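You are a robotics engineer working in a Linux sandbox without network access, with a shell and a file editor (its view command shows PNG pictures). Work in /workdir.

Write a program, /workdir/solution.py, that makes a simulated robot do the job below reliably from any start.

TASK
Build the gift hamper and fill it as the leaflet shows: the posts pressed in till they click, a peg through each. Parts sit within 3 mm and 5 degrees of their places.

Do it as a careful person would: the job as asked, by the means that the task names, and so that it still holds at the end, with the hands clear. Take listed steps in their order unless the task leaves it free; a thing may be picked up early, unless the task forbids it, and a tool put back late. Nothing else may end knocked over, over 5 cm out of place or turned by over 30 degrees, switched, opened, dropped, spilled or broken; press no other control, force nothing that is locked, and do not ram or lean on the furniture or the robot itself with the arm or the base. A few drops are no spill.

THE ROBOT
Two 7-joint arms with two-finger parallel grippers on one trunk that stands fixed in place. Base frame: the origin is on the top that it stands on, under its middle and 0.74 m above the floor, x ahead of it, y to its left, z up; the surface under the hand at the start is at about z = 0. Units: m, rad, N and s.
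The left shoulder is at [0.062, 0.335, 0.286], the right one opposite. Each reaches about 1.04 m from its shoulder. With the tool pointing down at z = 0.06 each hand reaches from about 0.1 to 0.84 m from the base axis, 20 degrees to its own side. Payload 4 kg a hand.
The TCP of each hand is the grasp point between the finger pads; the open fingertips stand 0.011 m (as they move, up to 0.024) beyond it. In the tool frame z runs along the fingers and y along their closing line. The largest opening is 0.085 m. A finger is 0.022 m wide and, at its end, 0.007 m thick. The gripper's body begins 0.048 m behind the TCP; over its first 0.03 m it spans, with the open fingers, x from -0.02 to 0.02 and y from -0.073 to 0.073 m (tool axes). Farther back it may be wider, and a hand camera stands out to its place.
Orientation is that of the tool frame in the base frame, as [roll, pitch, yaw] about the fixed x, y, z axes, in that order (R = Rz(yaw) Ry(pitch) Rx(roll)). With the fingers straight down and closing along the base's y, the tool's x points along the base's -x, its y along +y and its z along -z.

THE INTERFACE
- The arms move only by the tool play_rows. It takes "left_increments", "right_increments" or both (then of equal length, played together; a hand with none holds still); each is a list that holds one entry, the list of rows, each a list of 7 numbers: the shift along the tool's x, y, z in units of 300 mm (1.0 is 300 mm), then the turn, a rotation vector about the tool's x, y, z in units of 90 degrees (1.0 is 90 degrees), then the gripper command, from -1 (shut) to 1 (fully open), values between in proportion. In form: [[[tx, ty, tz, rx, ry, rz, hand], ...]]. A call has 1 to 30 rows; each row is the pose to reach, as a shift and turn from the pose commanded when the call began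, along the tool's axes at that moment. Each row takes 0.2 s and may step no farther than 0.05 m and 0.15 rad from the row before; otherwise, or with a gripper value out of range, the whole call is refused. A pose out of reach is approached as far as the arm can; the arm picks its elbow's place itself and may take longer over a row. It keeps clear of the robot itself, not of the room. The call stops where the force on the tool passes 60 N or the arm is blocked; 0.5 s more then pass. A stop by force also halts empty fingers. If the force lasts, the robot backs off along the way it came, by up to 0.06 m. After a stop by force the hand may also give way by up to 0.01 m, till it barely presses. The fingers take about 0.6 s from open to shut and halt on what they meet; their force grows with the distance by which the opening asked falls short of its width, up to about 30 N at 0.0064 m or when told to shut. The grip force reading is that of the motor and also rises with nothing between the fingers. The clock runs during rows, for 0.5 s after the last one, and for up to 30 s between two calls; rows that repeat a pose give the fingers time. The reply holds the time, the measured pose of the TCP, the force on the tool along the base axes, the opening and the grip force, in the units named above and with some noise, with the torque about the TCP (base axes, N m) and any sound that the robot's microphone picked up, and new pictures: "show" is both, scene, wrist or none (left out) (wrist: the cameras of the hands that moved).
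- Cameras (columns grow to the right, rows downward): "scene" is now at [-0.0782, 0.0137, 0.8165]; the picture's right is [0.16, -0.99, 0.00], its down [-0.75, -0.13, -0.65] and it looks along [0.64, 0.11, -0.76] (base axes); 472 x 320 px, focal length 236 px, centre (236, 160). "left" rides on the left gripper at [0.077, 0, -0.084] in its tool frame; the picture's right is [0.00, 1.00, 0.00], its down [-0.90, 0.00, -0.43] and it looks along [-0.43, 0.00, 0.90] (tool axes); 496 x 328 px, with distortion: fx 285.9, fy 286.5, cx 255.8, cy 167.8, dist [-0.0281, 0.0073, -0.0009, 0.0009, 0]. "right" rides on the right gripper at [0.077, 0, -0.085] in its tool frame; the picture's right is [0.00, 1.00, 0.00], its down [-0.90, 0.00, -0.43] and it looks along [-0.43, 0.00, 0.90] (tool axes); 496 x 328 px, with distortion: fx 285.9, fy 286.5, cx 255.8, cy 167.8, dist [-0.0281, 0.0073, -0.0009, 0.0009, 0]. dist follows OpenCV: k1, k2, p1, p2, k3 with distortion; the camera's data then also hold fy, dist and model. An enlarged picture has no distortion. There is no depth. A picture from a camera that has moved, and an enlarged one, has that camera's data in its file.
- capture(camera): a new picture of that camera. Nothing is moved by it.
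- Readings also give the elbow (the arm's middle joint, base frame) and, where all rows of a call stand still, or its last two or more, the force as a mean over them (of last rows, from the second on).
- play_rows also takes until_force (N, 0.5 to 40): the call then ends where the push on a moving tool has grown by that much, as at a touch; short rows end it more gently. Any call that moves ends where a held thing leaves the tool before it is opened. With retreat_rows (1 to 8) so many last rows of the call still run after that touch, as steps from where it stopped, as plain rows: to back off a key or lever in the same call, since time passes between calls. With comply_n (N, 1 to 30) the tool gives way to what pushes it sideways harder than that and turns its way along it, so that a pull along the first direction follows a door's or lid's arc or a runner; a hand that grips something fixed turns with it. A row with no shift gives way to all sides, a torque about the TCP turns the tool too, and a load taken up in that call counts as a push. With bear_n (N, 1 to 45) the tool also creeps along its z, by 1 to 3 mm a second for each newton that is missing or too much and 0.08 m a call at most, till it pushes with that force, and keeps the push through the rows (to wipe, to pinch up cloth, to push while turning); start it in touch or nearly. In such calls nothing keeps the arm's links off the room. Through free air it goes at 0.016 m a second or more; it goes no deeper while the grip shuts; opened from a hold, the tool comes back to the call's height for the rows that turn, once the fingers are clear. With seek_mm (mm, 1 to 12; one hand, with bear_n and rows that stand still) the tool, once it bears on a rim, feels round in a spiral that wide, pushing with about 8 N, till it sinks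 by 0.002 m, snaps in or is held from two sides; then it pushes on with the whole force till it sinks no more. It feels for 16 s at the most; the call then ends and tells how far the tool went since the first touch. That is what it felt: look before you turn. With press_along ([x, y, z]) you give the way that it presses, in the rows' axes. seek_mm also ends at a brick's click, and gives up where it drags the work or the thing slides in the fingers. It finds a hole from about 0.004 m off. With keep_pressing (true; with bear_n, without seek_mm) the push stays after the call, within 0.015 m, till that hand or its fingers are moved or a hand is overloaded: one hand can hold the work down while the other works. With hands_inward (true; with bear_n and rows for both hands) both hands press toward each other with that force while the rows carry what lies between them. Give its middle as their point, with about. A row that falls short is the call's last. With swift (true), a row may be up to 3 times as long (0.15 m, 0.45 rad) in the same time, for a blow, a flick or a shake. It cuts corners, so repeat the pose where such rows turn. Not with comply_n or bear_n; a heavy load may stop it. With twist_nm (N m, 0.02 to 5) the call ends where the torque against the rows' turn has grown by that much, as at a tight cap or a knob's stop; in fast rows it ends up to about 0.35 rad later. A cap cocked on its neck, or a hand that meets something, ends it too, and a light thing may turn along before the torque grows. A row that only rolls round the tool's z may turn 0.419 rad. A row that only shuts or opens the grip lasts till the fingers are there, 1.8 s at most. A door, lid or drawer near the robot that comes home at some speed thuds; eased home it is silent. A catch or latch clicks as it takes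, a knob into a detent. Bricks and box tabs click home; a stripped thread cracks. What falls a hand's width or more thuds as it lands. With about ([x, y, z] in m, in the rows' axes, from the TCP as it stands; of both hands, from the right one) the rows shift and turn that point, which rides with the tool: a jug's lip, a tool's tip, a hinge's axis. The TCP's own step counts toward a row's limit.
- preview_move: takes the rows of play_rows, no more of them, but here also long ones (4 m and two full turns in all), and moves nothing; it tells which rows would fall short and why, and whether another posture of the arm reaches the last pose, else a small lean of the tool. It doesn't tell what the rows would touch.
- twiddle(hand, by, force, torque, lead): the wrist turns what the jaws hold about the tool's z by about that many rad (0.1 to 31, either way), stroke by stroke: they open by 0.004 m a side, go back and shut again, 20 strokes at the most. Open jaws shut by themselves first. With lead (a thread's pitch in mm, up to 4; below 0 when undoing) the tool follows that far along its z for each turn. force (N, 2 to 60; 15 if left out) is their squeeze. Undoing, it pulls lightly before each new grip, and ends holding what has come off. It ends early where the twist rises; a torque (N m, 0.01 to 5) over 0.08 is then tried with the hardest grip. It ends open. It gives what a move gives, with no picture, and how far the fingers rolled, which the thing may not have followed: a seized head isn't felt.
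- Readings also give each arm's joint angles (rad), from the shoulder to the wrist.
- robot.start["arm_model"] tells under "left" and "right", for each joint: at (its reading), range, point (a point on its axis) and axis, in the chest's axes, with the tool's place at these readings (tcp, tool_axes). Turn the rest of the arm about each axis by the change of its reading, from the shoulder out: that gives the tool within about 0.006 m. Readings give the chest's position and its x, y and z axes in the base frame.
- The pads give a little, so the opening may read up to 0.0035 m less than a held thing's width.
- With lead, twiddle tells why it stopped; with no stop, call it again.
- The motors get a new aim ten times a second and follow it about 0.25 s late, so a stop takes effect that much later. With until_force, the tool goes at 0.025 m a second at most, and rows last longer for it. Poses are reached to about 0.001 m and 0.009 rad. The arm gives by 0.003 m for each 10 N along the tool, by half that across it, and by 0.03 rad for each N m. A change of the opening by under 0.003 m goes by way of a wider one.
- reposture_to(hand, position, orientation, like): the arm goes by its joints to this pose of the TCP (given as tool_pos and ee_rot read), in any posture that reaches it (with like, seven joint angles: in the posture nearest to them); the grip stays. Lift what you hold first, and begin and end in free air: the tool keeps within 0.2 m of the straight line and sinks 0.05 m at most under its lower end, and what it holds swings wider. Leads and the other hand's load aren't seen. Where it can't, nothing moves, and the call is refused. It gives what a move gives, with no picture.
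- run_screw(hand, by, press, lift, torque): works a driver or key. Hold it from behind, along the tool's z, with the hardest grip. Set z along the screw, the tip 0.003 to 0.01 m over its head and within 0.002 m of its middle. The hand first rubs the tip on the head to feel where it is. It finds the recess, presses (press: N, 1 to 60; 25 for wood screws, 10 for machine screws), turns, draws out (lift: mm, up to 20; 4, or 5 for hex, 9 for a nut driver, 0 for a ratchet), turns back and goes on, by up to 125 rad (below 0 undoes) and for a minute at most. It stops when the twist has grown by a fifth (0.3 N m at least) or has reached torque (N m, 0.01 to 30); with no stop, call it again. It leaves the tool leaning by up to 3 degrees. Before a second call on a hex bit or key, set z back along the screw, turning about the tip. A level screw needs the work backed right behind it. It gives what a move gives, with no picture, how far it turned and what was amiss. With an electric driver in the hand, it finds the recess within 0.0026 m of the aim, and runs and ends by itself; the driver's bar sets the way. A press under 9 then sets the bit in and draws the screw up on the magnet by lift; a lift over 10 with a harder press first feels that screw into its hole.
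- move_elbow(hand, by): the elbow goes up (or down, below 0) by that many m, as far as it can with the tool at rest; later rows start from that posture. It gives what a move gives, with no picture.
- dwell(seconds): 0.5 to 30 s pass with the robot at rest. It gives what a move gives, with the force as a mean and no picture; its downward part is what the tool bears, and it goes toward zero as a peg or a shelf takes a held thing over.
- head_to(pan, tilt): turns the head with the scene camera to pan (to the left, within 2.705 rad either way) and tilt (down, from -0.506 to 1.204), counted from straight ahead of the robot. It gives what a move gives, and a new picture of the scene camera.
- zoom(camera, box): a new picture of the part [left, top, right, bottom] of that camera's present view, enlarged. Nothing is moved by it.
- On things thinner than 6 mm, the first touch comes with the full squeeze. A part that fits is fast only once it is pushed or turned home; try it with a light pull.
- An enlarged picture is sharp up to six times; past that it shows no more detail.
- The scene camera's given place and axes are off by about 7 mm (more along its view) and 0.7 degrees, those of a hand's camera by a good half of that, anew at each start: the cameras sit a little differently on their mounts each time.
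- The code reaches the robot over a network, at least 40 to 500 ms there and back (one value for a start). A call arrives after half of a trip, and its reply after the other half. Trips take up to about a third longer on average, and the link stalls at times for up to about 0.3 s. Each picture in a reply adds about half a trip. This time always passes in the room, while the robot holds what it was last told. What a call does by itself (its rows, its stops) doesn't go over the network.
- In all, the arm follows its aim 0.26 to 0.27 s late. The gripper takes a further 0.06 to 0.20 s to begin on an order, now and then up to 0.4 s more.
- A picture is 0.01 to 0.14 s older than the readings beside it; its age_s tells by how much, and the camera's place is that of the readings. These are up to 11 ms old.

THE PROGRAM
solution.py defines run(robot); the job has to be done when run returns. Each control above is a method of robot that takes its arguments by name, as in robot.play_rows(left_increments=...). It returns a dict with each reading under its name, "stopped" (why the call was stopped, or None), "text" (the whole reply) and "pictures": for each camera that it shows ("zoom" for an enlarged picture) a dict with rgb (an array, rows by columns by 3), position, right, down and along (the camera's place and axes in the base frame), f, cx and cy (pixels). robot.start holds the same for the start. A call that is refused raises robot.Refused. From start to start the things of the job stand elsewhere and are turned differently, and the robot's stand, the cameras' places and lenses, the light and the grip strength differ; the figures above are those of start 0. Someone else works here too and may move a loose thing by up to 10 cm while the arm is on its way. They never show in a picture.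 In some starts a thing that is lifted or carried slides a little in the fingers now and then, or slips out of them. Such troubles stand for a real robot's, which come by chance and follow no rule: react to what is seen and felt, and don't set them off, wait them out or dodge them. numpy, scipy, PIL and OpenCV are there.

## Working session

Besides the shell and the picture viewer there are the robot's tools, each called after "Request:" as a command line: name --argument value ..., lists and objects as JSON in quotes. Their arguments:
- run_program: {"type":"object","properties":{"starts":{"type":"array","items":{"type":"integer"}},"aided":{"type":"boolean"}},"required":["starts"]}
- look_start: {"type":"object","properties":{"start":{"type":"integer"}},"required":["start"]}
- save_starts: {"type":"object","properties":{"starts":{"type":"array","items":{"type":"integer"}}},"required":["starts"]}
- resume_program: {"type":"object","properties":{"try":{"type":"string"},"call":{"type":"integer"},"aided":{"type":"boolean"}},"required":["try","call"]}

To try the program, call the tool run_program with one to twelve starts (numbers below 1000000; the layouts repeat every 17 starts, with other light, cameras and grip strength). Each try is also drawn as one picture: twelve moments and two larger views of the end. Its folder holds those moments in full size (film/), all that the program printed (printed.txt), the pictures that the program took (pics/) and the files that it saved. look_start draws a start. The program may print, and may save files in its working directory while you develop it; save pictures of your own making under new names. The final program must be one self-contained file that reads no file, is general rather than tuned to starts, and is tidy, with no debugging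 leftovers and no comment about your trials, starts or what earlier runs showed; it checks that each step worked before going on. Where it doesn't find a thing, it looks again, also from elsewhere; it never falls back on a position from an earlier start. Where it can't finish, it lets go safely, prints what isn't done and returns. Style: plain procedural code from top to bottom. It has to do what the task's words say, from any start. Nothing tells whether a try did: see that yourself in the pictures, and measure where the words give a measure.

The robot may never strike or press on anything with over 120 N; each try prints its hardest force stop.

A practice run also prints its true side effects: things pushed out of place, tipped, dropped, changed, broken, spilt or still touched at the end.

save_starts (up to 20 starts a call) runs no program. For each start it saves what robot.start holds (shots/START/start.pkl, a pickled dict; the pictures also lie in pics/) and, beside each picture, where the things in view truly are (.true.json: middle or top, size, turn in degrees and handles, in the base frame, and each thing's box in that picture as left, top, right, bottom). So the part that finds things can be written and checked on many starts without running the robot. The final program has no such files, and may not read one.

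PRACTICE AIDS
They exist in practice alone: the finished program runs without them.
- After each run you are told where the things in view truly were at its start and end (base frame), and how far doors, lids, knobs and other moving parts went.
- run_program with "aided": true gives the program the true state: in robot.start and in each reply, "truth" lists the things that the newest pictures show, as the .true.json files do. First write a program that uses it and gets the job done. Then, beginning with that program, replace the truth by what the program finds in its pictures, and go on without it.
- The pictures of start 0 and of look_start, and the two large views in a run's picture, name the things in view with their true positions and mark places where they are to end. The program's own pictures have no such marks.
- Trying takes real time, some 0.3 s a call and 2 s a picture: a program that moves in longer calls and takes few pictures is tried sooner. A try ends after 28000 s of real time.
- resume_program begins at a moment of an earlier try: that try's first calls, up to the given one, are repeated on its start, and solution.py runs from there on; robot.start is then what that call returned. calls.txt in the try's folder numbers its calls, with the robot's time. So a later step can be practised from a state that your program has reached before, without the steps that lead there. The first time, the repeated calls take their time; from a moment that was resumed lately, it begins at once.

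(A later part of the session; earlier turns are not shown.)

```bash
cd /workdir; cat src/40_vision.py src/50_finding.py src/55_detect.py
```

```text
# ---------------------------------------------------------------- pictures

def camera_of(picture):
    axes = np.transpose([picture["right"], picture["down"], picture["along"]])
    return pose(picture["position"], Rotation.from_matrix(axes).as_rotvec())


def read_cameras(start):
    STATE["scene"] = {"given mount": np.eye(4), "mount": np.eye(4)}
    for hand in HANDS:
        picture = start["pictures"][hand]
        STATE[hand]["given mount"] = STATE[hand]["mount"] = inverse(tool(hand)) @ camera_of(picture)
        STATE[hand]["whole view"] = as_view(hand, picture)


def as_view(camera, picture):
    """A picture with the tool's pose as it was taken."""
    return {"camera": camera, "image": np.asarray(picture["rgb"], np.float32), "f": picture["f"],
            "middle": np.array([picture["cx"], picture["cy"]]) - 0.5, "blockers": [], "clear": None,
            "tool": camera_of(picture) @ inverse(STATE[camera]["given mount"])}


def blockers(hand, place):
    """The fingers and what they hold, which hide a part of the hand's picture."""
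    found = [(place, finger_boxes(reading(hand, "opening")) + [[-1 * MM], [1 * MM]])]
    if STATE[hand]["held"]:
        found.append((place @ STATE[hand]["in hand"], SHAPES[STATE[hand]["held"]["kind"]]["boxes"]))
    return found


def look(robot, hand, *things):
    """A picture of the hand's camera, enlarged as far as it still shows these things, if any are named."""
    whole = {**STATE[hand]["whole view"], "tool": tool(hand)}
    size = np.array(whole["image"].shape[1::-1])
    low, high = np.zeros(2), size
    if things:
        places = pixels(whole, np.concatenate([apply(place, SHAPES[kind]["corners"]) for kind, place in things]))
        low, high = np.clip(places.min(0) - 35, 0, size), np.clip(places.max(0) + 35, 0, size)
        span = size * np.clip(((high - low) / size).max(), 0.35, 1)
        low = np.clip((low + high - span) / 2, 0, size - span)
        high = low + span
    view = as_view(hand, robot.zoom(camera=hand, box=[int(v) for v in (*low, *high)])["pictures"]["zoom"])
    view["blockers"] = blockers(hand, view["tool"])
    STATE[hand]["tool"] = view["tool"]
    return view


def eye(view):
    return view["tool"] @ STATE[view["camera"]]["mount"]


def pixels(view, points):
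    seen = apply(inverse(eye(view)), points)
    return view["f"] * seen[..., :2] / np.maximum(seen[..., 2:], 1e-3) + view["middle"]


def in_picture(view, places, border=3):
    return ((places > border) & (places < np.array(view["image"].shape[1::-1]) - 1 - border)).all(-1)


def colours_at(image, places):
    places = places.astype(np.float32)
    return cv2.remap(image, places[..., 0], places[..., 1], cv2.INTER_LINEAR, borderMode=cv2.BORDER_REPLICATE)


def finger_boxes(opening):
    """The fingers and their links, in the tool's frame."""
    tip, gap = tip_length(opening) / MM, opening / 2 / MM
    boxes = []
    for side in (-1, 1):
        for width, inner, outer, near, far in ((22, 0, 7.2, 0, 38), (22, 7, 14, 6.5, 38), (30, -3, 30, 38, 58),
                                               (40, -8, 42, 58, 80)):
            boxes.append(block(width, outer - inner, tip - far, tip - near, 0, side * (gap + (inner + outer) / 2)))
    return np.array(boxes) * MM


def hidden(points, source, place, boxes):
    """Which points lie behind these boxes, which stand at this pose, as seen from the source."""
    back = inverse(place)
    start = apply(back, points)
    way = apply(back, source) - start
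    way = 1 / np.where(np.abs(way) < 1e-9, 1e-9, way)
    ends = (boxes[None] - start[:, None, None]) * way[:, None, None]
    enter, leave = ends.min(2).max(2), ends.max(2).min(2)
    return ((enter < leave) & (leave > 0) & (enter < 1)).any(1)


def unexplained(view, known):
    """The pixels that show neither the hand, nor its load, nor one of these things."""
    mask = np.ones(view["image"].shape[:2], np.uint8)
    for place, boxes in view["blockers"] + [(place, SHAPES[kind]["boxes"]) for kind, place in known if kind != "stand"]:
        for box in boxes:
            cv2.fillConvexPoly(mask, cv2.convexHull(pixels(view, apply(place, corners(*box))).astype(np.int32)), 0)
    return mask.astype(np.float32)


def covered(view, points, others):
    """Which points the picture does not show: they are outside it, or behind the fingers or other things."""
    source, middle = eye(view)[:3, 3], points.mean(0)
    way, size = (source - middle) / norm(source - middle), norm(points - middle, 1).max()
    lost = ~in_picture(view, pixels(view, points), 5)
    for place, boxes in view["blockers"] + [(place, SHAPES[kind]["boxes"]) for kind, place in others]:
        if norm(np.cross(place[:3, 3] - middle, way)) < size + norm(np.abs(boxes).max((0, 1))) and not lost.all():
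            lost[~lost] = hidden(points[~lost], source, place, boxes)
    return lost


# ---------------------------------------------------------------- fitting a shape's edges to pictures

def edge_samples(kind, place, view, others):
    """The part's visible edge points in the picture, their normals there, and how they shift across
    the edge (px) when the part or the camera moves along and about its own axes."""
    model = SHAPES[kind]
    lifted = apply(place, model["points"] + 0.45 * MM * model["outward"])
    keep = np.flatnonzero(~covered(view, lifted, [(kind, place)] + others) | (kind in ("pads", "stand")))
    into = inverse(eye(view)) @ place
    points = model["points"][keep]
    seen, ways = apply(into, points), model["tangents"][keep] @ into[:3, :3].T
    flat_seen = seen[:, :2] / seen[:, 2:]
    along = ways[:, :2] - flat_seen * ways[:, 2:]
    long_enough = norm(along, 1) > 0.25
    normals = np.c_[-along[:, 1], along[:, 0]] / np.maximum(norm(along, 1), 1e-6)[:, None]
    pull = np.c_[normals, -(normals * flat_seen).sum(1)] * view["f"] / seen[:, 2:]
    own = pull @ into[:3, :3]
    samples = {"index": keep, "at": view["f"] * flat_seen + view["middle"], "normal": normals,
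               "part": np.c_[own, np.cross(points, own)], "camera": -np.c_[pull, np.cross(seen, pull)],
               "scale": view["f"] / seen[:, 2]}
    return {key: value[long_enough] for key, value in samples.items()}


def edge_profiles(view, samples, reach):
    """The picture's slope across each edge point, in half pixels from -reach to reach."""
    across = np.arange(-2 * reach - 4, 2 * reach + 5) / 2
    places = samples["at"][:, None] + across[None, :, None] * samples["normal"][:, None]
    along = samples["normal"][:, None, ::-1] * (1, -1)
    strip = sum(colours_at(view["image"], places + step * along) for step in (-2, -1, 0, 1, 2)) / 5
    slope = (strip[:, 6:-2] - strip[:, 2:-6] + 0.5 * (strip[:, 7:-1] - strip[:, 1:-7])
             + strip[:, 5:-3] - strip[:, 3:-5]) / 4.5
    grey = slope.mean(2, keepdims=True)
    steep = np.sqrt((grey[..., 0] ** 2) + 2 * ((slope - grey) ** 2).sum(2))
    if view["clear"] is not None:
        steep *= colours_at(view["clear"], places[:, 4:-4])
    return steep, strip[:, 4:-4].mean(2)


def edge_strength(steep, brightness):
    return steep ** 2 / (steep ** 2 + (1.5 + 0.025 * brightness) ** 2)


def nearest_edges(view, samples, reach):
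    """The offset (px) of the best edge near each point, and its strength from 0 to 1."""
    steep, brightness = edge_profiles(view, samples, reach + 1)
    offsets = (np.arange(1, steep.shape[1] - 1) - (steep.shape[1] - 1) / 2) / 2
    before, here, after = steep[:, :-2], steep[:, 1:-1], steep[:, 2:]
    merit = ((here > before) & (here >= after)) * here * np.exp(-2 * (offsets / reach) ** 2)
    best = np.arange(len(steep)), merit.argmax(1)
    bend = np.minimum(before[best] + after[best] - 2 * here[best], -1e-6)
    offset = offsets[best[1]] + np.clip(0.25 * (before[best] - after[best]) / bend, -0.25, 0.25)
    return offset, edge_strength(here[best], brightness[:, 1:-1][best]) * (merit[best] > 0)


def search(kind, place, view, spread, others):
    """The pose within about this spread (along and about the part's axes) that lays most edges on edges."""
    samples = edge_samples(kind, place, view, others)
    if len(samples["at"]) < 8:
        return place
    samples = {key: value[::len(value) // 300 + 1] for key, value in samples.items()}
    shift = samples["part"] @ spread
    reach = int(np.clip(2.5 * np.percentile(norm(shift, 1), 90), 4, 70))
    strength = edge_strength(*edge_profiles(view, samples, reach))
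    strength = strength - 0.8 * cv2.blur(strength, (21, 1))
    chance = np.random.default_rng(0)
    trials, rows = chance.normal(size=(2500, 6)), np.arange(len(shift))
    for width in (0.3, 0.15, 0.07, 0.03):
        blur = max(1.0, 2 * 0.7 * width * np.median(norm(shift, 1)))
        smooth = cv2.GaussianBlur(cv2.dilate(strength, np.ones((1, 2 * int(blur / 2) + 1))), (0, 1), blur)
        columns = np.clip(np.rint(2 * (trials @ shift.T + reach)).astype(int), 0, 4 * reach)
        merit = smooth[rows, columns].mean(1) - 0.002 * (trials ** 2).sum(1)
        best = trials[np.argsort(-merit)[:25]]
        trials = np.r_[best, np.repeat(best, 40, 0) + width * chance.normal(size=(1000, 6))]
    return place @ pose(*np.split(spread @ best[0], 2))


def edge_weights(offset, strength, width):
    return strength ** 2 / (1 + (offset / width) ** 2) ** 2


def refine(kind, place, views, spread, others, anchor):
    """Least squares on the nearest edges, held to the anchor pose by the spread.
    Returns the pose and the share of the visible edges that the pictures bear out."""
    support = 0.0
    for reach, width in ((3, 2.0), (3, 1.2), (2, 0.9), (2, 0.9)):
        off = inverse(place) @ anchor
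        matrix, right = np.eye(6), np.linalg.solve(spread, np.r_[off[:3, 3], turn_of(off)])
        found = []
        for view in views:
            samples = edge_samples(kind, place, view, others)
            if len(samples["at"]):
                offset, strength = nearest_edges(view, samples, reach)
                shift, weight = samples["part"] @ spread, 0.5 * edge_weights(offset, strength, width)
                matrix += shift.T @ (shift * weight[:, None])
                right += shift.T @ (offset * weight)
                found += list(strength * (np.abs(offset) < np.maximum(1.0, 0.4 * MM * samples["scale"])))
        place = place @ pose(*np.split(spread @ np.linalg.solve(matrix, right), 2))
        support = np.sum(found) / (len(found) + 5)
    return place, support


def fit(kind, place, views, spread, others=(), frame=None):
    """Fits the part to the views. The spread is along and about the axes of the frame; without one, along
    and about the base's axes at the part."""
    into = inverse(place) @ (pose(place[:3, 3]) if frame is None else frame)
    turn = into[:3, :3]
    spread = np.block([[turn, np.cross(into[:3, 3], turn.T).T], [np.zeros((3, 3)), turn]]) * np.maximum(spread, 1e-5)
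    return refine(kind, search(kind, place, views[0], spread, list(others)), views, spread, list(others), place)


def level(shift, turn):
    """The spread of a part that lies flat."""
    return shift, shift, 0, 0, 0, turn


def seat_camera(view):
    """Shifts the camera on its hand till the open fingers show where they should."""
    pads, support = fit("pads", view["tool"], [view], (0.005, 0.005, 0.005, 0, 0, 0.008), frame=view["tool"])
    if support > 0.6:
        STATE[view["camera"]]["mount"] = inverse(pads) @ eye(view)


def fit_mounts(parts, views):
    """Finds where the cameras truly sit on the hands, from views of the fingers and of parts that lie flat."""
    places = [place for _, place in parts] + [view["tool"] for view in views]
    sightings = []
    for count, view in enumerate(views):
        for number, (kind, place) in [*enumerate(parts), (len(parts) + count, ("pads", view["tool"]))]:
            others = parts[:number] + parts[number + 1:]
            if len(edge_samples(kind, place, view, others)["at"]) > 0.25 * len(SHAPES[kind]["points"]):
                spread = np.array((0.004, 0.004, 0.002, 0.006, 0.006, 0.02)) * (0.2 if kind == "pads" else 1)
                apparent, support = fit(kind, place, [view], spread, others)
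                samples = edge_samples(kind, apparent, view, others)
                if support > 0.55:
                    offset, strength = nearest_edges(view, samples, 2)
                    sightings.append((view, number, SHAPES[kind]["points"][samples["index"]], samples["normal"],
                                      samples["at"] + offset[:, None] * samples["normal"],
                                      edge_weights(offset, strength, 0.9) * (3 if kind == "pads" else 1)))
    spread = np.r_[np.tile(np.repeat((0.005, 0.008), 3), 2), np.tile(level(0.02, 0.1), len(parts)),
                   np.zeros(6 * len(views))] + 1e-7
    for step in range(12):
        matrix, right = np.eye(len(spread)), np.zeros(len(spread))
        for number, hand in enumerate(HANDS):
            off = inverse(STATE[hand]["mount"]) @ STATE[hand]["given mount"]
            right[6 * number:6 * number + 6] = np.r_[off[:3, 3], turn_of(off)] / spread[:6]
        for view, number, points, normals, found, weight in sightings:
            into = inverse(eye(view)) @ places[number]
            seen = apply(into, points)
            miss = ((found - pixels(view, apply(places[number], points))) * normals).sum(1)
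            pull = np.c_[normals, -(normals * seen[:, :2]).sum(1) / seen[:, 2]] * view["f"] / seen[:, 2:]
            own = pull @ into[:3, :3]
            which = np.r_[6 * HANDS.index(view["camera"]) + np.arange(6), 12 + 6 * number + np.arange(6)]
            shift = np.c_[-pull, -np.cross(seen, pull), own, np.cross(points, own)] * spread[which]
            if step > 2:
                weight = weight / (1 + (miss / 0.7) ** 2) / (1 + np.average(miss ** 2, weights=weight) / 0.64)
            matrix[np.ix_(which, which)] += shift.T @ (shift * weight[:, None])
            right[which] += shift.T @ (miss * weight)
        changes = [pose(c[:3], c[3:]) for c in (np.linalg.solve(matrix, right) * spread).reshape(-1, 6)]
        for hand, change in zip(HANDS, changes):
            STATE[hand]["mount"] = STATE[hand]["mount"] @ change
        places = [place @ change for place, change in zip(places, changes[2:])]
    return places[:len(parts)]


# ---------------------------------------------------------------- finding parts in a picture

# Colours as (log red/green, log blue/green, log brightness), less those of the mat.
TINTS = (("mat", 0, 0, -0.1), ("rosewood", 0.49, -0.03, -0.35), ("bamboo", 0.34, -0.2, 0.15), ("red", 1.05, 0.03, -0.25),
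         ("red", 0.68, 0.08, 0.25), ("yellow", 0.36, -0.75, 0.2), ("green", -0.16, -0.27, -0.15),
         ("blue", -0.13, 0.39, -0.2), ("charcoal", 0.18, 0.18, -0.85), ("white", 0.22, 0.08, 0.6))
BENCH = np.array([[0.33, -0.47], [0.88, 0.76]])  # the corners of the region that is searched
CELL = 2 * MM


def tints(image):
    logs = np.log(cv2.GaussianBlur(image, (0, 0), 0.7) + 6)
    return np.dstack([logs[..., 0] - logs[..., 1], logs[..., 2] - logs[..., 1], logs.mean(2)])


def read_mat(view):
    tint = tints(view["image"])
    STATE[view["camera"]]["mat"] = np.median(tint[(tint[..., 0] < -0.08) & (tint[..., 2] > 3.8)], 0)


def share(view, colour):
    """How surely each pixel has this colour."""
    if "shares" not in view:
        tint = tints(view["image"]) - STATE[view["camera"]]["mat"]
        far = np.array([(((tint - t[1:]) / (0.1, 0.1, 0.4)) ** 2).sum(2) for t in TINTS], np.float32)
        likely = np.exp(0.5 * (far.min(0) - far))
        view["shares"] = likely / likely.sum(0)
    return view["shares"][[t[0] == colour for t in TINTS]].sum(0)


def colour_match(kind, place, view, others):
    """The share of the part's visible surface that has its colour; labels and glare count for neither."""
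    points = apply(place, SHAPES[kind]["skin"])
    places = pixels(view, points[~covered(view, points, others)])[None]
    if not places.size:
        return 0.0
    own, white = (colours_at(share(view, colour), places).sum() for colour in (SHAPES[kind]["colour"], "white"))
    return (own + 0.1 * white) / (places.shape[1] - 0.8 * white + 1)


def plan_view(view, layers, height, middle, yaw, reach):
    """The layers as they would look from straight above, if all lay at this height; also the plan's pose."""
    frame = flat(*middle, height, yaw) @ flat(-reach, -reach)
    into = inverse(eye(view)) @ frame
    lens = np.array([[view["f"], 0, view["middle"][0]], [0, view["f"], view["middle"][1]], [0, 0, 1]])
    size = int(2 * reach / CELL)
    return cv2.warpPerspective(layers, lens @ (into[:3, [0, 1, 3]] * (CELL, CELL, 1)), (size, size),
                               flags=cv2.INTER_LINEAR | cv2.WARP_INVERSE_MAP), frame


def likely_places(kind, rest, view, known, count):
    """The poses on the table where an oblong of the part's size and colour stands out best."""
    model, source, along = SHAPES[kind], eye(view)[:3, 3], eye(view)[:3, 2]
    middle, reach = (source - along * source[2] / min(along[2], -0.5))[:2], 0.85 * source[2]
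    bounds = apply(rest, model["corners"])
    length, width = np.rint(np.ptp(bounds, axis=0)[:2] / CELL).astype(int) | 1
    height = model["face"] + rest[2, 3] if rest[2, 2] > 0.9 else bounds[:, 2].max()
    clear = unexplained(view, known)
    grey = np.log(cv2.GaussianBlur(view["image"].mean(2), (0, 0), 0.7) + 6)
    own = share(view, model["colour"])
    layers = np.dstack([clear, clear * own, clear * share(view, "white"), grey])
    found = []
    for yaw in np.arange(0, np.pi, max(0.07, 6 / length) if length != width else np.pi):
        plan, frame = plan_view(view, layers, height, middle, yaw, reach)
        inner, outer = (cv2.boxFilter(plan, -1, (length + more, width + more), normalize=False) for more in (0, 6))
        merit = inner[..., 1] / (inner[..., 0] - 0.6 * inner[..., 2] + 0.1 * length * width)
        merit -= 0.6 * (outer - inner)[..., 1] / ((outer - inner)[..., 0] + 10)
        for axis, along, across in ((0, length, width), (1, width, length)):
            edge = np.minimum(1, 8 * np.abs(np.gradient(plan[..., 3], axis=axis))
                              + 3 * np.abs(np.gradient(plan[..., 1], axis=axis))) * (plan[..., 0] > 0.99)
            edge = cv2.blur(edge, (along, 1) if axis == 0 else (1, along))
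            merit += 0.2 * (np.roll(edge, across // 2, axis) + np.roll(edge, -(across // 2), axis))
        merit *= inner[..., 0] > 0.6 * length * width
        for row, column in np.argwhere((merit > 0.55) & (merit == cv2.dilate(merit, np.ones((9, 9))))):
            spot = apply(frame, (column * CELL, row * CELL, 0))[:2]
            if (spot > BENCH[0]).all() and (spot < BENCH[1]).all():
                found.append((merit[row, column], *spot, yaw))
    best = []
    for merit, x, y, yaw in sorted(found, reverse=True):
        if len(best) < count and all(np.hypot(x - b[0], y - b[1]) > 0.012 or abs(np.sin(yaw - b[2])) > 0.3 for b in best):
            best.append((x, y, yaw))
    return [flat(x, y, 0, yaw) @ rest for x, y, yaw in best]


def visible(kind, place, view, others=()):
    """The share of the part that the picture shows."""
    return 1 - covered(view, apply(place, SHAPES[kind]["skin"]), list(others)).mean()


def stands_out(kind, place, view):
    """The share of the table just round the part that has another colour than the part."""
    bounds = apply(place, SHAPES[kind]["corners"]) - place[:3, 3]
    hull = cv2.convexHull(bounds[:, :2].astype(np.float32))[:, 0]
    rim = np.concatenate([np.linspace(a, b, 8) + 0.005 * (b - a)[::-1] * (1, -1) / (norm(b - a) + 1e-9)
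                          for a, b in zip(hull, np.roll(hull, -1, 0))])
    points = np.c_[rim + place[:2, 3], np.zeros(len(rim))]
    places = pixels(view, points[~covered(view, points, [(kind, place)])])[None]
    return 1 - colours_at(share(view, SHAPES[kind]["colour"]), places).mean() if places.size else 1.0


def judge(kind, place, views, others):
    """Fits the part to each view that shows it; returns the best pose and the mean merit."""
    fits = []
    for view in views:
        weight = visible(kind, place, view, others)
        if weight > 0.5:
            seen, support = fit(kind, place, [view], level(0.003, 0.03), others)
            merit = support * colour_match(kind, seen, view, others) * stands_out(kind, seen, view) ** 0.5
            fits.append((merit, weight ** 3, seen))
    if not fits:
        return place, 0.0
    merits, weights, places = zip(*fits)
    return places[np.argmax(np.multiply(merits, weights))], np.average(merits, weights=weights)


def overlap(first, second):
    depth = -gap(first[1], SHAPES[first[0]]["boxes"], second[1], SHAPES[second[0]]["boxes"])
    return depth > (0.03 if second[0] == "stand" else 0.004)


def candidates(kind, views, count, known):
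    """Places on the table where such a part may lie, each with its merit."""
    found = []
    for view, rest in itertools.product(views, [np.eye(4)]):
        for place in likely_places(kind, rest, view, known, count):
            if not any(overlap((kind, place), other) for other in known):
                turns = (0, np.pi) if kind == "post" else (0,)
                place, support = max((fit(kind, place @ flat(0, 0, 0, turn), [view], level(0.005, 0.06), known)
                                      for turn in turns), key=lambda result: result[1])
                if (support * colour_match(kind, place, view, known) > 0.25
                        and all(apart(place, other)[0] > 0.004 for _, other, _ in found)):
                    found.append((kind, *judge(kind, place, views, known)))
    return found


def in_slot(kind, place, views):
    """The pose and merit of such a divider in this slot of the rack."""
    fits = []
    for view in views:
        if visible(kind, place, view) > 0.8:
            seen, support = fit(kind, place, [view], (0.003, 0.0015, 0, 0, 0, 0.015), scenery(kind="rack"), place)
            fits.append((seen, support * colour_match(kind, seen, view, scenery(kind="rack"))))
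    return (max(fits, key=lambda result: result[1])[0], np.mean([merit for _, merit in fits])) if fits else (place, 0)


def missing_parts():
    return [part for part in STATE["parts"] if part["pose"] is None]


def detect_dividers(views):
    """Shares the missing dividers out among the rack's slots."""
    missing = [part for part in missing_parts() if "divider" in part["kind"]]
    for _, rack in scenery(kind="rack") if missing else ():
        slots = [rack @ flat(0, y * MM, 5 * MM) for y in SLOTS]
        slots = [slot for slot in slots if all(
            apart(slot, place)[0] > 0.013 for kind, place in scenery() if "divider" in kind)]
        fits = [[in_slot(part["kind"], slot, views) for slot in slots] for part in missing]
        for row, column in zip(*linear_sum_assignment([[-merit for _, merit in row] for row in fits])):
            if fits[row][column][1] > 0.25:
                missing[row]["pose"] = fits[row][column][0]


def detect(views, kinds):
    """Gives the missing parts of these kinds the best places that do not overlap a known thing."""
    wanted = [part["kind"] for part in missing_parts() if part["kind"] in kinds]
    found = [candidate for kind in sorted(set(wanted))
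             for candidate in candidates(kind, views, 2 + wanted.count(kind), scenery())]
    for kind, place, merit in sorted(found, key=lambda candidate: -candidate[2]):
        missing = [part for part in missing_parts() if part["kind"] == kind]
        if missing and merit > (0.2 if kind == "rack" else 0.3) and not any(
                overlap((kind, place), other) or apart(place, other[1])[0] < 0.004 for other in scenery()):
            missing[0]["pose"] = place


def find_stands(view):
    """The leaflets stand before the arms' shoulders, the left one facing the robot, the right one the parts."""
    for middle in (flat(0.13, 0.35), flat(0.38, -0.16, 0, np.pi)):
        fits = [fit("stand", middle @ flat(x, y, 0, yaw), [view], (0.015, 0.015, 0.004, 0.008, 0.008, 0.05))
                for x in (-0.04, 0, 0.04) for y in (-0.04, 0, 0.04) for yaw in (-0.15, 0, 0.15)]
        place = max(fits, key=lambda result: result[1])[0]
        STATE["parts"].append({"kind": "stand", "pose": flat(*place[:2, 3], 0, yaw_of(place)), "built": False})
```

```bash
cd /workdir; cat src/60_clear.py src/65_plan.py src/68_steps.py
```

```text
# ---------------------------------------------------------------- keeping clear

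def scenery(*without, kind=None):
    """The kinds and poses of the things whose place is known, but for these and for what is in a hand."""
    without += tuple(STATE[hand]["held"] for hand in HANDS)
    return [(part["kind"], part["pose"]) for part in STATE["parts"] if part["pose"] is not None
            and kind in (None, part["kind"]) and not any(part is other for other in without)]


def tool_boxes(opening):
    body = [block(46, 150, -78, -48), block(180, 130, -160, -75, 24), block(104, 104, -360, -160)]
    return np.r_[finger_boxes(opening), np.array(body) * MM]


def gap(place, boxes, other_place, other_boxes):
    """Two sets of boxes are at least this far apart; it is below zero where they overlap."""
    relative = inverse(other_place) @ place
    own = relative[:3, :3].T
    axes = np.r_[np.eye(3), own, np.cross(np.eye(3)[:, None], own[None]).reshape(9, 3)]
    lengths = norm(axes, 1)
    axes = (axes[lengths > 0.05] / lengths[lengths > 0.05, None]).T
    distances = np.abs((apply(relative, boxes.mean(1)) @ axes)[:, None] - other_boxes.mean(1) @ axes)
    distances -= (np.ptp(boxes, axis=1) @ np.abs(own @ axes))[:, None] / 2 + np.ptp(other_boxes, axis=1) @ np.abs(axes) / 2
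    return distances.max(2).min()


def lowest(place, boxes):
    return (apply(place, boxes.mean(1))[:, 2] - np.ptp(boxes, axis=1) @ np.abs(place[2, :3]) / 2).min()


def clearance(place, boxes, obstacles):
    """The least gap between these boxes and the obstacles, up to 0.05 m."""
    middles, sizes, least = apply(place, boxes.mean(1)), norm(np.ptp(boxes, axis=1), 1) / 2, 0.05
    for kind, other in obstacles:
        near = norm(middles - other[:3, 3], 1) < sizes + norm(SHAPES[kind]["corners"], 1).max() + least
        if near.any():
            least = min(least, gap(place, boxes[near], other, SHAPES[kind]["boxes"]))
    return least


def reachable(hand, target):
    """The joint angles for this pose, if there are any with which the arm's links pass the stands."""
    angles = posture(hand, target)
    if angles is None:
        return None
    shoulder, elbow, wrist = forward(hand, angles)[1][[1, 3, 5]]
    points = np.r_[np.linspace(shoulder, elbow, 22), np.linspace(elbow, wrist, 12)]
    boxes = SHAPES["stand"]["boxes"]
    for _, stand in scenery(kind="stand"):
        local = apply(inverse(stand), points)[:, None]
        if norm(np.maximum(0, np.maximum(boxes[:, 0] - local, local - boxes[:, 1])), 2).min() < 0.05:
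            return None
    return angles


def room(hand, target):
    """The least gap of the hand and its load to anything, and their height over the table."""
    bodies = [(target, tool_boxes(reading(hand, "opening")))] + blockers(hand, target)[1:]
    return min(clearance(*body, scenery()) for body in bodies), min(lowest(*body) for body in bodies)


def lifted(hand, place, height):
    """The pose raised to at least this height, and drawn toward the shoulder as far as the reach needs."""
    if height > place[2, 3]:
        place = raised(place, height - place[2, 3])
    for _ in range(20):
        if reachable(hand, place) is not None or stretch(hand, place) < 0.6:
            break
        inward = (STATE[hand]["points"][1] - apply(place, (0, 0, -WRIST))) * (1, 1, 0)
        place = moved(place, 0.006 * inward / norm(inward))
    return place


def swing(hand, start, end):
    """The rows of a move in which each joint turns evenly, or None."""
    first, last = posture(hand, start), posture(hand, end)
    if first is None or last is None:
        return None
    trial = [forward(hand, angles)[0] for angles in np.linspace(first, last, 9)]
    steps = np.array([apart(a, b) for a, b in zip(trial, trial[1:])]) / (0.035, 0.11)
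    return [forward(hand, angles)[0] for angles in np.linspace(first, last, int(8 * steps.max()) + 2)[1:-1]] + [end]


def route(hand, target):
    """Rows that take the tool to the target over all that is in the way, or None."""
    now = tool(hand)
    for height in np.arange(min(now[2, 3], target[2, 3]), 0.46, 0.025):
        start, end = lifted(hand, now, height), lifted(hand, target, height)
        across = swing(hand, start, end)
        if across is not None and all(np.all(np.array(room(hand, row)) > (0.018, 0.068)) for row in [start] + across):
            down = line(end, target)
            if all(room(hand, row)[0] > 0 for row in down):
                return line(now, start) + across + down
    return None


def travel(robot, hand, target):
    """Takes the tool to a pose in free air, with the other arm out of the way."""
    other = HANDS[1 - HANDS.index(hand)]
    if STATE["working"] == other:
        STATE["working"] = None
        travel(robot, other, PARKED[other])
    STATE["working"] = hand
    rows = route(hand, target)
    if rows is None:
        raise Setback("no free way was found")
    follow(robot, hand, rows + [target])


PARKED = {"left": pointing_down((0.5, 0.6, 0.34), 0, 0.2), "right": pointing_down((0.5, -0.45, 0.34), 0, 0.2)}


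# ---------------------------------------------------------------- choosing a grasp

HOVER = 0.06  # the hand comes and goes straight over this height
LEANS = (0, 0.12, -0.12, 0.25, -0.25, 0.45, -0.45)


def grasps(spots, width, spares, leans=LEANS, yaws=(0, np.pi), strain=4.0, best_lean=0.0):
    """Grasps in a part's frame. A spot is where the fingertips reach to (mm), with what it costs;
    the fingers close across each yaw, lean along it, and come open by each spare width."""
    found = []
    for (x, y, z, cost), yaw, lean, spare in itertools.product(spots, yaws, leans, spares):
        tips = pointing_down(np.array([x, y, z + 11 * abs(np.sin(lean))]) * MM, yaw, lean)
        found.append({"pose": tips @ pose((0, 0, -tip_length(width * MM))), "width": width * MM,
                      "opening": (width + spare) * MM,
                      "cost": cost + strain * abs(lean - best_lean) + 0.5 * (spare < spares[0])})
    return found


def tray_grasps(height):
    return (grasps([(0, y, height - 20, 0) for y in (-59, 59)], 6, (20, 8), LEANS[:5])
            + grasps([(x, 0, height - 20, 1.5) for x in (-77, 77)], 6, (20, 8), LEANS[:5], (np.pi / 2, -np.pi / 2)))


def post_grasps():
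    spots = [(x, 0, 1.2, abs(x - 20) / 40) for x in (-20, 0, 20, 42)]
    leans = (0.8, 0.65, 0.95, 0.5, 1.05, 0.35, 0, -0.35, -0.5)
    face_up = (grasps(spots, 34, (12, 5), leans, (np.pi,), 2.0, 0.8) + grasps(spots, 34, (12, 5), LEANS, (0,), 1.0, 3.0)
               + grasps([(80, 0, 1.2, 2.5)], 22, (12, 5), leans, (np.pi,), 2.0, 0.8))
    return face_up + [{**grasp, "pose": POST_OVER @ grasp["pose"]} for grasp in face_up]


POST_OVER = pose((0, 0, 12 * MM), (np.pi, 0, 0))
HALF_TURNS = [np.eye(4), flat(0, 0, 0, np.pi)]
JAR_TURNS = [flat(0, 0, 0, yaw) for yaw in np.arange(0, 2 * np.pi, np.pi / 8)]
BAR_GRASPS = grasps([(0, 0, 15.5, 0), (-15, 0, 15.5, 1), (15, 0, 15.5, 1)], 43, (14, 5), LEANS[:5], strain=8)
JAR_GRASPS = grasps([(0, 0, 32, 0)], 40, (14, 5), LEANS[:5], (np.pi / 2, -np.pi / 2), 8)
GRASPS = {
    "deep tray": tray_grasps(59),
    "shallow tray": tray_grasps(41),
    "long divider": grasps([(x, 0, 15, abs(x) / 20) for x in (0, -20, 20)], 4, (9,)),
    "short divider": grasps([(x, 0, 15, 0) for x in (-17, 17)], 4, (9,)),
    "plain divider": grasps([(x, 0, 11, abs(x) / 20) for x in (0, -20, 20)], 4, (9,)),
    "dark jar": JAR_GRASPS,
    "pale jar": JAR_GRASPS,
    "red bar": BAR_GRASPS,
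    "green bar": BAR_GRASPS,
    "blue bar": BAR_GRASPS,
    "lid": grasps([(0, 0, 14, 0)], 18, (14,), LEANS[:5], np.arange(4) * np.pi / 2),
    "post": post_grasps(),
    "rail": grasps([(x, 0, 2, abs(x) / 30) for x in (0, -20, 20, -45, 45)], 34, (12, 5)),
    "peg": grasps([(x, 0, 1.2, 0) for x in (-20, 20)], 9, (12, 5)),
}


def turns_of(kind):
    """The ways to turn a part that leave it as it was."""
    return JAR_TURNS if "jar" in kind else [np.eye(4), POST_OVER] if kind == "post" else HALF_TURNS


def effort(hand, target, opening, obstacles):
    """What it costs to bring the tool down to this pose; infinite where that cannot be done."""
    boxes, top = tool_boxes(opening), raised(target, HOVER)
    longest = max(stretch(hand, target), stretch(hand, top))
    if longest > REACH or lowest(target, boxes) < 0.5 * MM:
        return np.inf
    least = min(clearance(raised(target, height), boxes, obstacles) for height in (0, 0.01, 0.03, HOVER))
    if least < 0.2 * MM:
        return np.inf
    postures = [reachable(hand, place) for place in (target, top)]
    if any(angles is None for angles in postures):
        return np.inf
    return 400 * max(0, 0.003 - least) + 40 * max(0, longest - 0.7) + max(0, abs(postures[0][6]) - 2.2)


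def swayed(grasp, sway):
    """The grasp with the hand swung sideways about the lower fingertip."""
    tips = pose((0, np.sign(sway) * grasp["opening"] / 2, tip_length(grasp["width"])))
    return grasp["pose"] @ tips @ pose(turn=(sway, 0, 0)) @ inverse(tips)


def best_pick(hand, kind, place, grasp, others, sways, turns=None):
    """The cheapest way to take a part with this grasp: its cost, the part's turn and the hand's pose on it."""
    best = np.inf, None, None
    for sway, turn in itertools.product(sways, turns or turns_of(kind)):
        if 15 * abs(sway) < best[0]:
            aim = swayed(grasp, sway)
            cost = 15 * abs(sway) + effort(hand, place @ turn @ aim, grasp["opening"], others + [(kind, place)])
            best = min(best, (cost, turn, aim), key=lambda option: option[0])
    return best


def put_cost(hand, kind, goals, grasp, others):
    """The cost of bringing a part, so held, to each of these poses in turn, and of letting go at the last."""
    return max(effort(hand, goal @ grasp["pose"], grasp["width"] + RELEASE, others) for goal in goals)


def best_plan(kind, place, goals, others, sways=(0,), turns=None):
    """The cheapest hand and grasp that take a part from its place to the goals, or None."""
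    best, limit = None, np.inf
    for grasp, hand in itertools.product(sorted(GRASPS[kind], key=lambda grasp: grasp["cost"]), HANDS):
        cost = grasp["cost"]
        if cost < limit:
            cost += put_cost(hand, kind, goals, grasp, others)
        if cost < limit:
            pick, turn, aim = best_pick(hand, kind, place, grasp, others, sways, turns)
            if cost + pick < limit:
                limit = cost + pick
                best = {**grasp, "hand": hand, "turn": turn, "aim": aim, "cost": limit}
    return best


def free_spots(kind, place, others):
    """Poses on the table with room round them, the nearest first."""
    spots = [flat(x, y, 0, yaw) for x in (0.5, 0.57, 0.64, 0.71) for y in np.arange(-0.3, 0.6, 0.06)
             for yaw in np.arange(0, 2 * np.pi if kind == "post" else 1 if "jar" in kind else np.pi, np.pi / 2)]
    spots = [spot for spot in spots if clearance(spot, SHAPES[kind]["boxes"], others) > 0.03]
    return sorted(spots, key=lambda spot: apart(spot, place)[0] + 2 * abs(spot[0, 3] - 0.57))


def best_detour(kind, place, goals, others, limit):
    """A spot on the table from which the part goes to its goals better, and the plan that brings it there."""
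    best, sways = (None, None), (0, 0.08, -0.08, 0.16, -0.16, 0.24, -0.24)
    takers = [(grasp["cost"] + cost, hand, grasp, turn, aim) for grasp in GRASPS[kind] for hand in HANDS
              for cost, turn, aim in [best_pick(hand, kind, place, grasp, others, sways)] if cost < limit]
    givers = [(grasp["cost"] + put_cost(hand, kind, goals, grasp, others), hand, grasp)
              for grasp in GRASPS[kind] for hand in HANDS]
    takers, givers = (sorted(options, key=lambda option: option[0])[:12] for options in (takers, givers))
    for spot in free_spots(kind, place, others):
        if not takers or takers[0][0] / 2 + givers[0][0] + 0.2 > limit:
            break
        second = min(cost + best_pick(hand, kind, spot, grasp, others, (0,))[0] if cost < limit else np.inf
                     for cost, hand, grasp in givers)
        for (cost, hand, grasp, turn, aim), spin in itertools.product(takers, turns_of(kind)):
            if cost / 2 + second < limit:
                cost = (cost + put_cost(hand, kind, [spot @ spin], grasp, others)) / 2 + second
                if cost < limit:
                    limit, best = cost, (spot @ spin, {**grasp, "hand": hand, "turn": turn, "aim": aim, "cost": cost})
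    return best


# ---------------------------------------------------------------- the leaflet

RELEASE = 0.004  # the fingers open by this much to let go
RECESS, DEEP_FLOOR, DEEP_RIM, SHALLOW_FLOOR, SHALLOW_RIM, SHOULDER = 11, 20, 70, 74, 106, 156  # heights in the hamper


def step(kind, mate, x, y, z, way, turn=np.eye(4), drop=0.0, along=-UP):
    """A part, what it goes into, its seat in the plinth's frame, how far it slides to get there and
    along what, and how far above the seat it has to be let go."""
    return {"kind": kind, "mate": mate, "seat": flat(x * MM, y * MM, z * MM) @ turn, "way": way * MM,
            "drop": drop * MM, "along": np.array(along, float)}


ACROSS = flat(0, 0, 0, np.pi / 2)
UPRIGHT = pose((6 * MM, 0, 93 * MM), (0, -np.pi / 2, 0))
STEPS = [
    step("deep tray", "plinth", 0, 0, RECESS, 5),
    step("long divider", "deep tray", 0, 0, DEEP_FLOOR, 50),
    step("short divider", "deep tray", 0, 0, DEEP_FLOOR, 50, ACROSS),
    step("pale jar", "deep tray", -37.5, 28.5, DEEP_FLOOR, 50),
    step("dark jar", "deep tray", 37.5, 28.5, DEEP_FLOOR, 50),
    step("dark jar", "deep tray", -37.5, -28.5, DEEP_FLOOR, 50),
    step("pale jar", "deep tray", 37.5, -28.5, DEEP_FLOOR, 50),
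    step("shallow tray", "deep tray", 0, 0, DEEP_RIM - 5, 5),
    step("plain divider", "shallow tray", -25.3, 0, SHALLOW_FLOOR, 32, ACROSS),
    step("plain divider", "shallow tray", 25.3, 0, SHALLOW_FLOOR, 32, ACROSS),
    step("red bar", "shallow tray", -50.7, 0, SHALLOW_FLOOR, 32, ACROSS, drop=17.5),
    step("green bar", "shallow tray", 0, 0, SHALLOW_FLOOR, 32, ACROSS, drop=11.5),
    step("blue bar", "shallow tray", 50.7, 0, SHALLOW_FLOOR, 32, ACROSS, drop=17.5),
    step("lid", "shallow tray", 0, 0, SHALLOW_RIM - 5, 5),
    step("post", "plinth", -POST_X, 0, 4, 12, UPRIGHT),
    step("post", "plinth", POST_X, 0, 4, 12, UPRIGHT),
    step("rail", "post", 0, 0, SHOULDER, 34),
    step("peg", "post", -POST_X, 0, SHOULDER + 14.7, 31, along=(1, 0, 0)),
    step("peg", "post", POST_X, 0, SHOULDER + 14.7, 31, along=(-1, 0, 0)),
]
```

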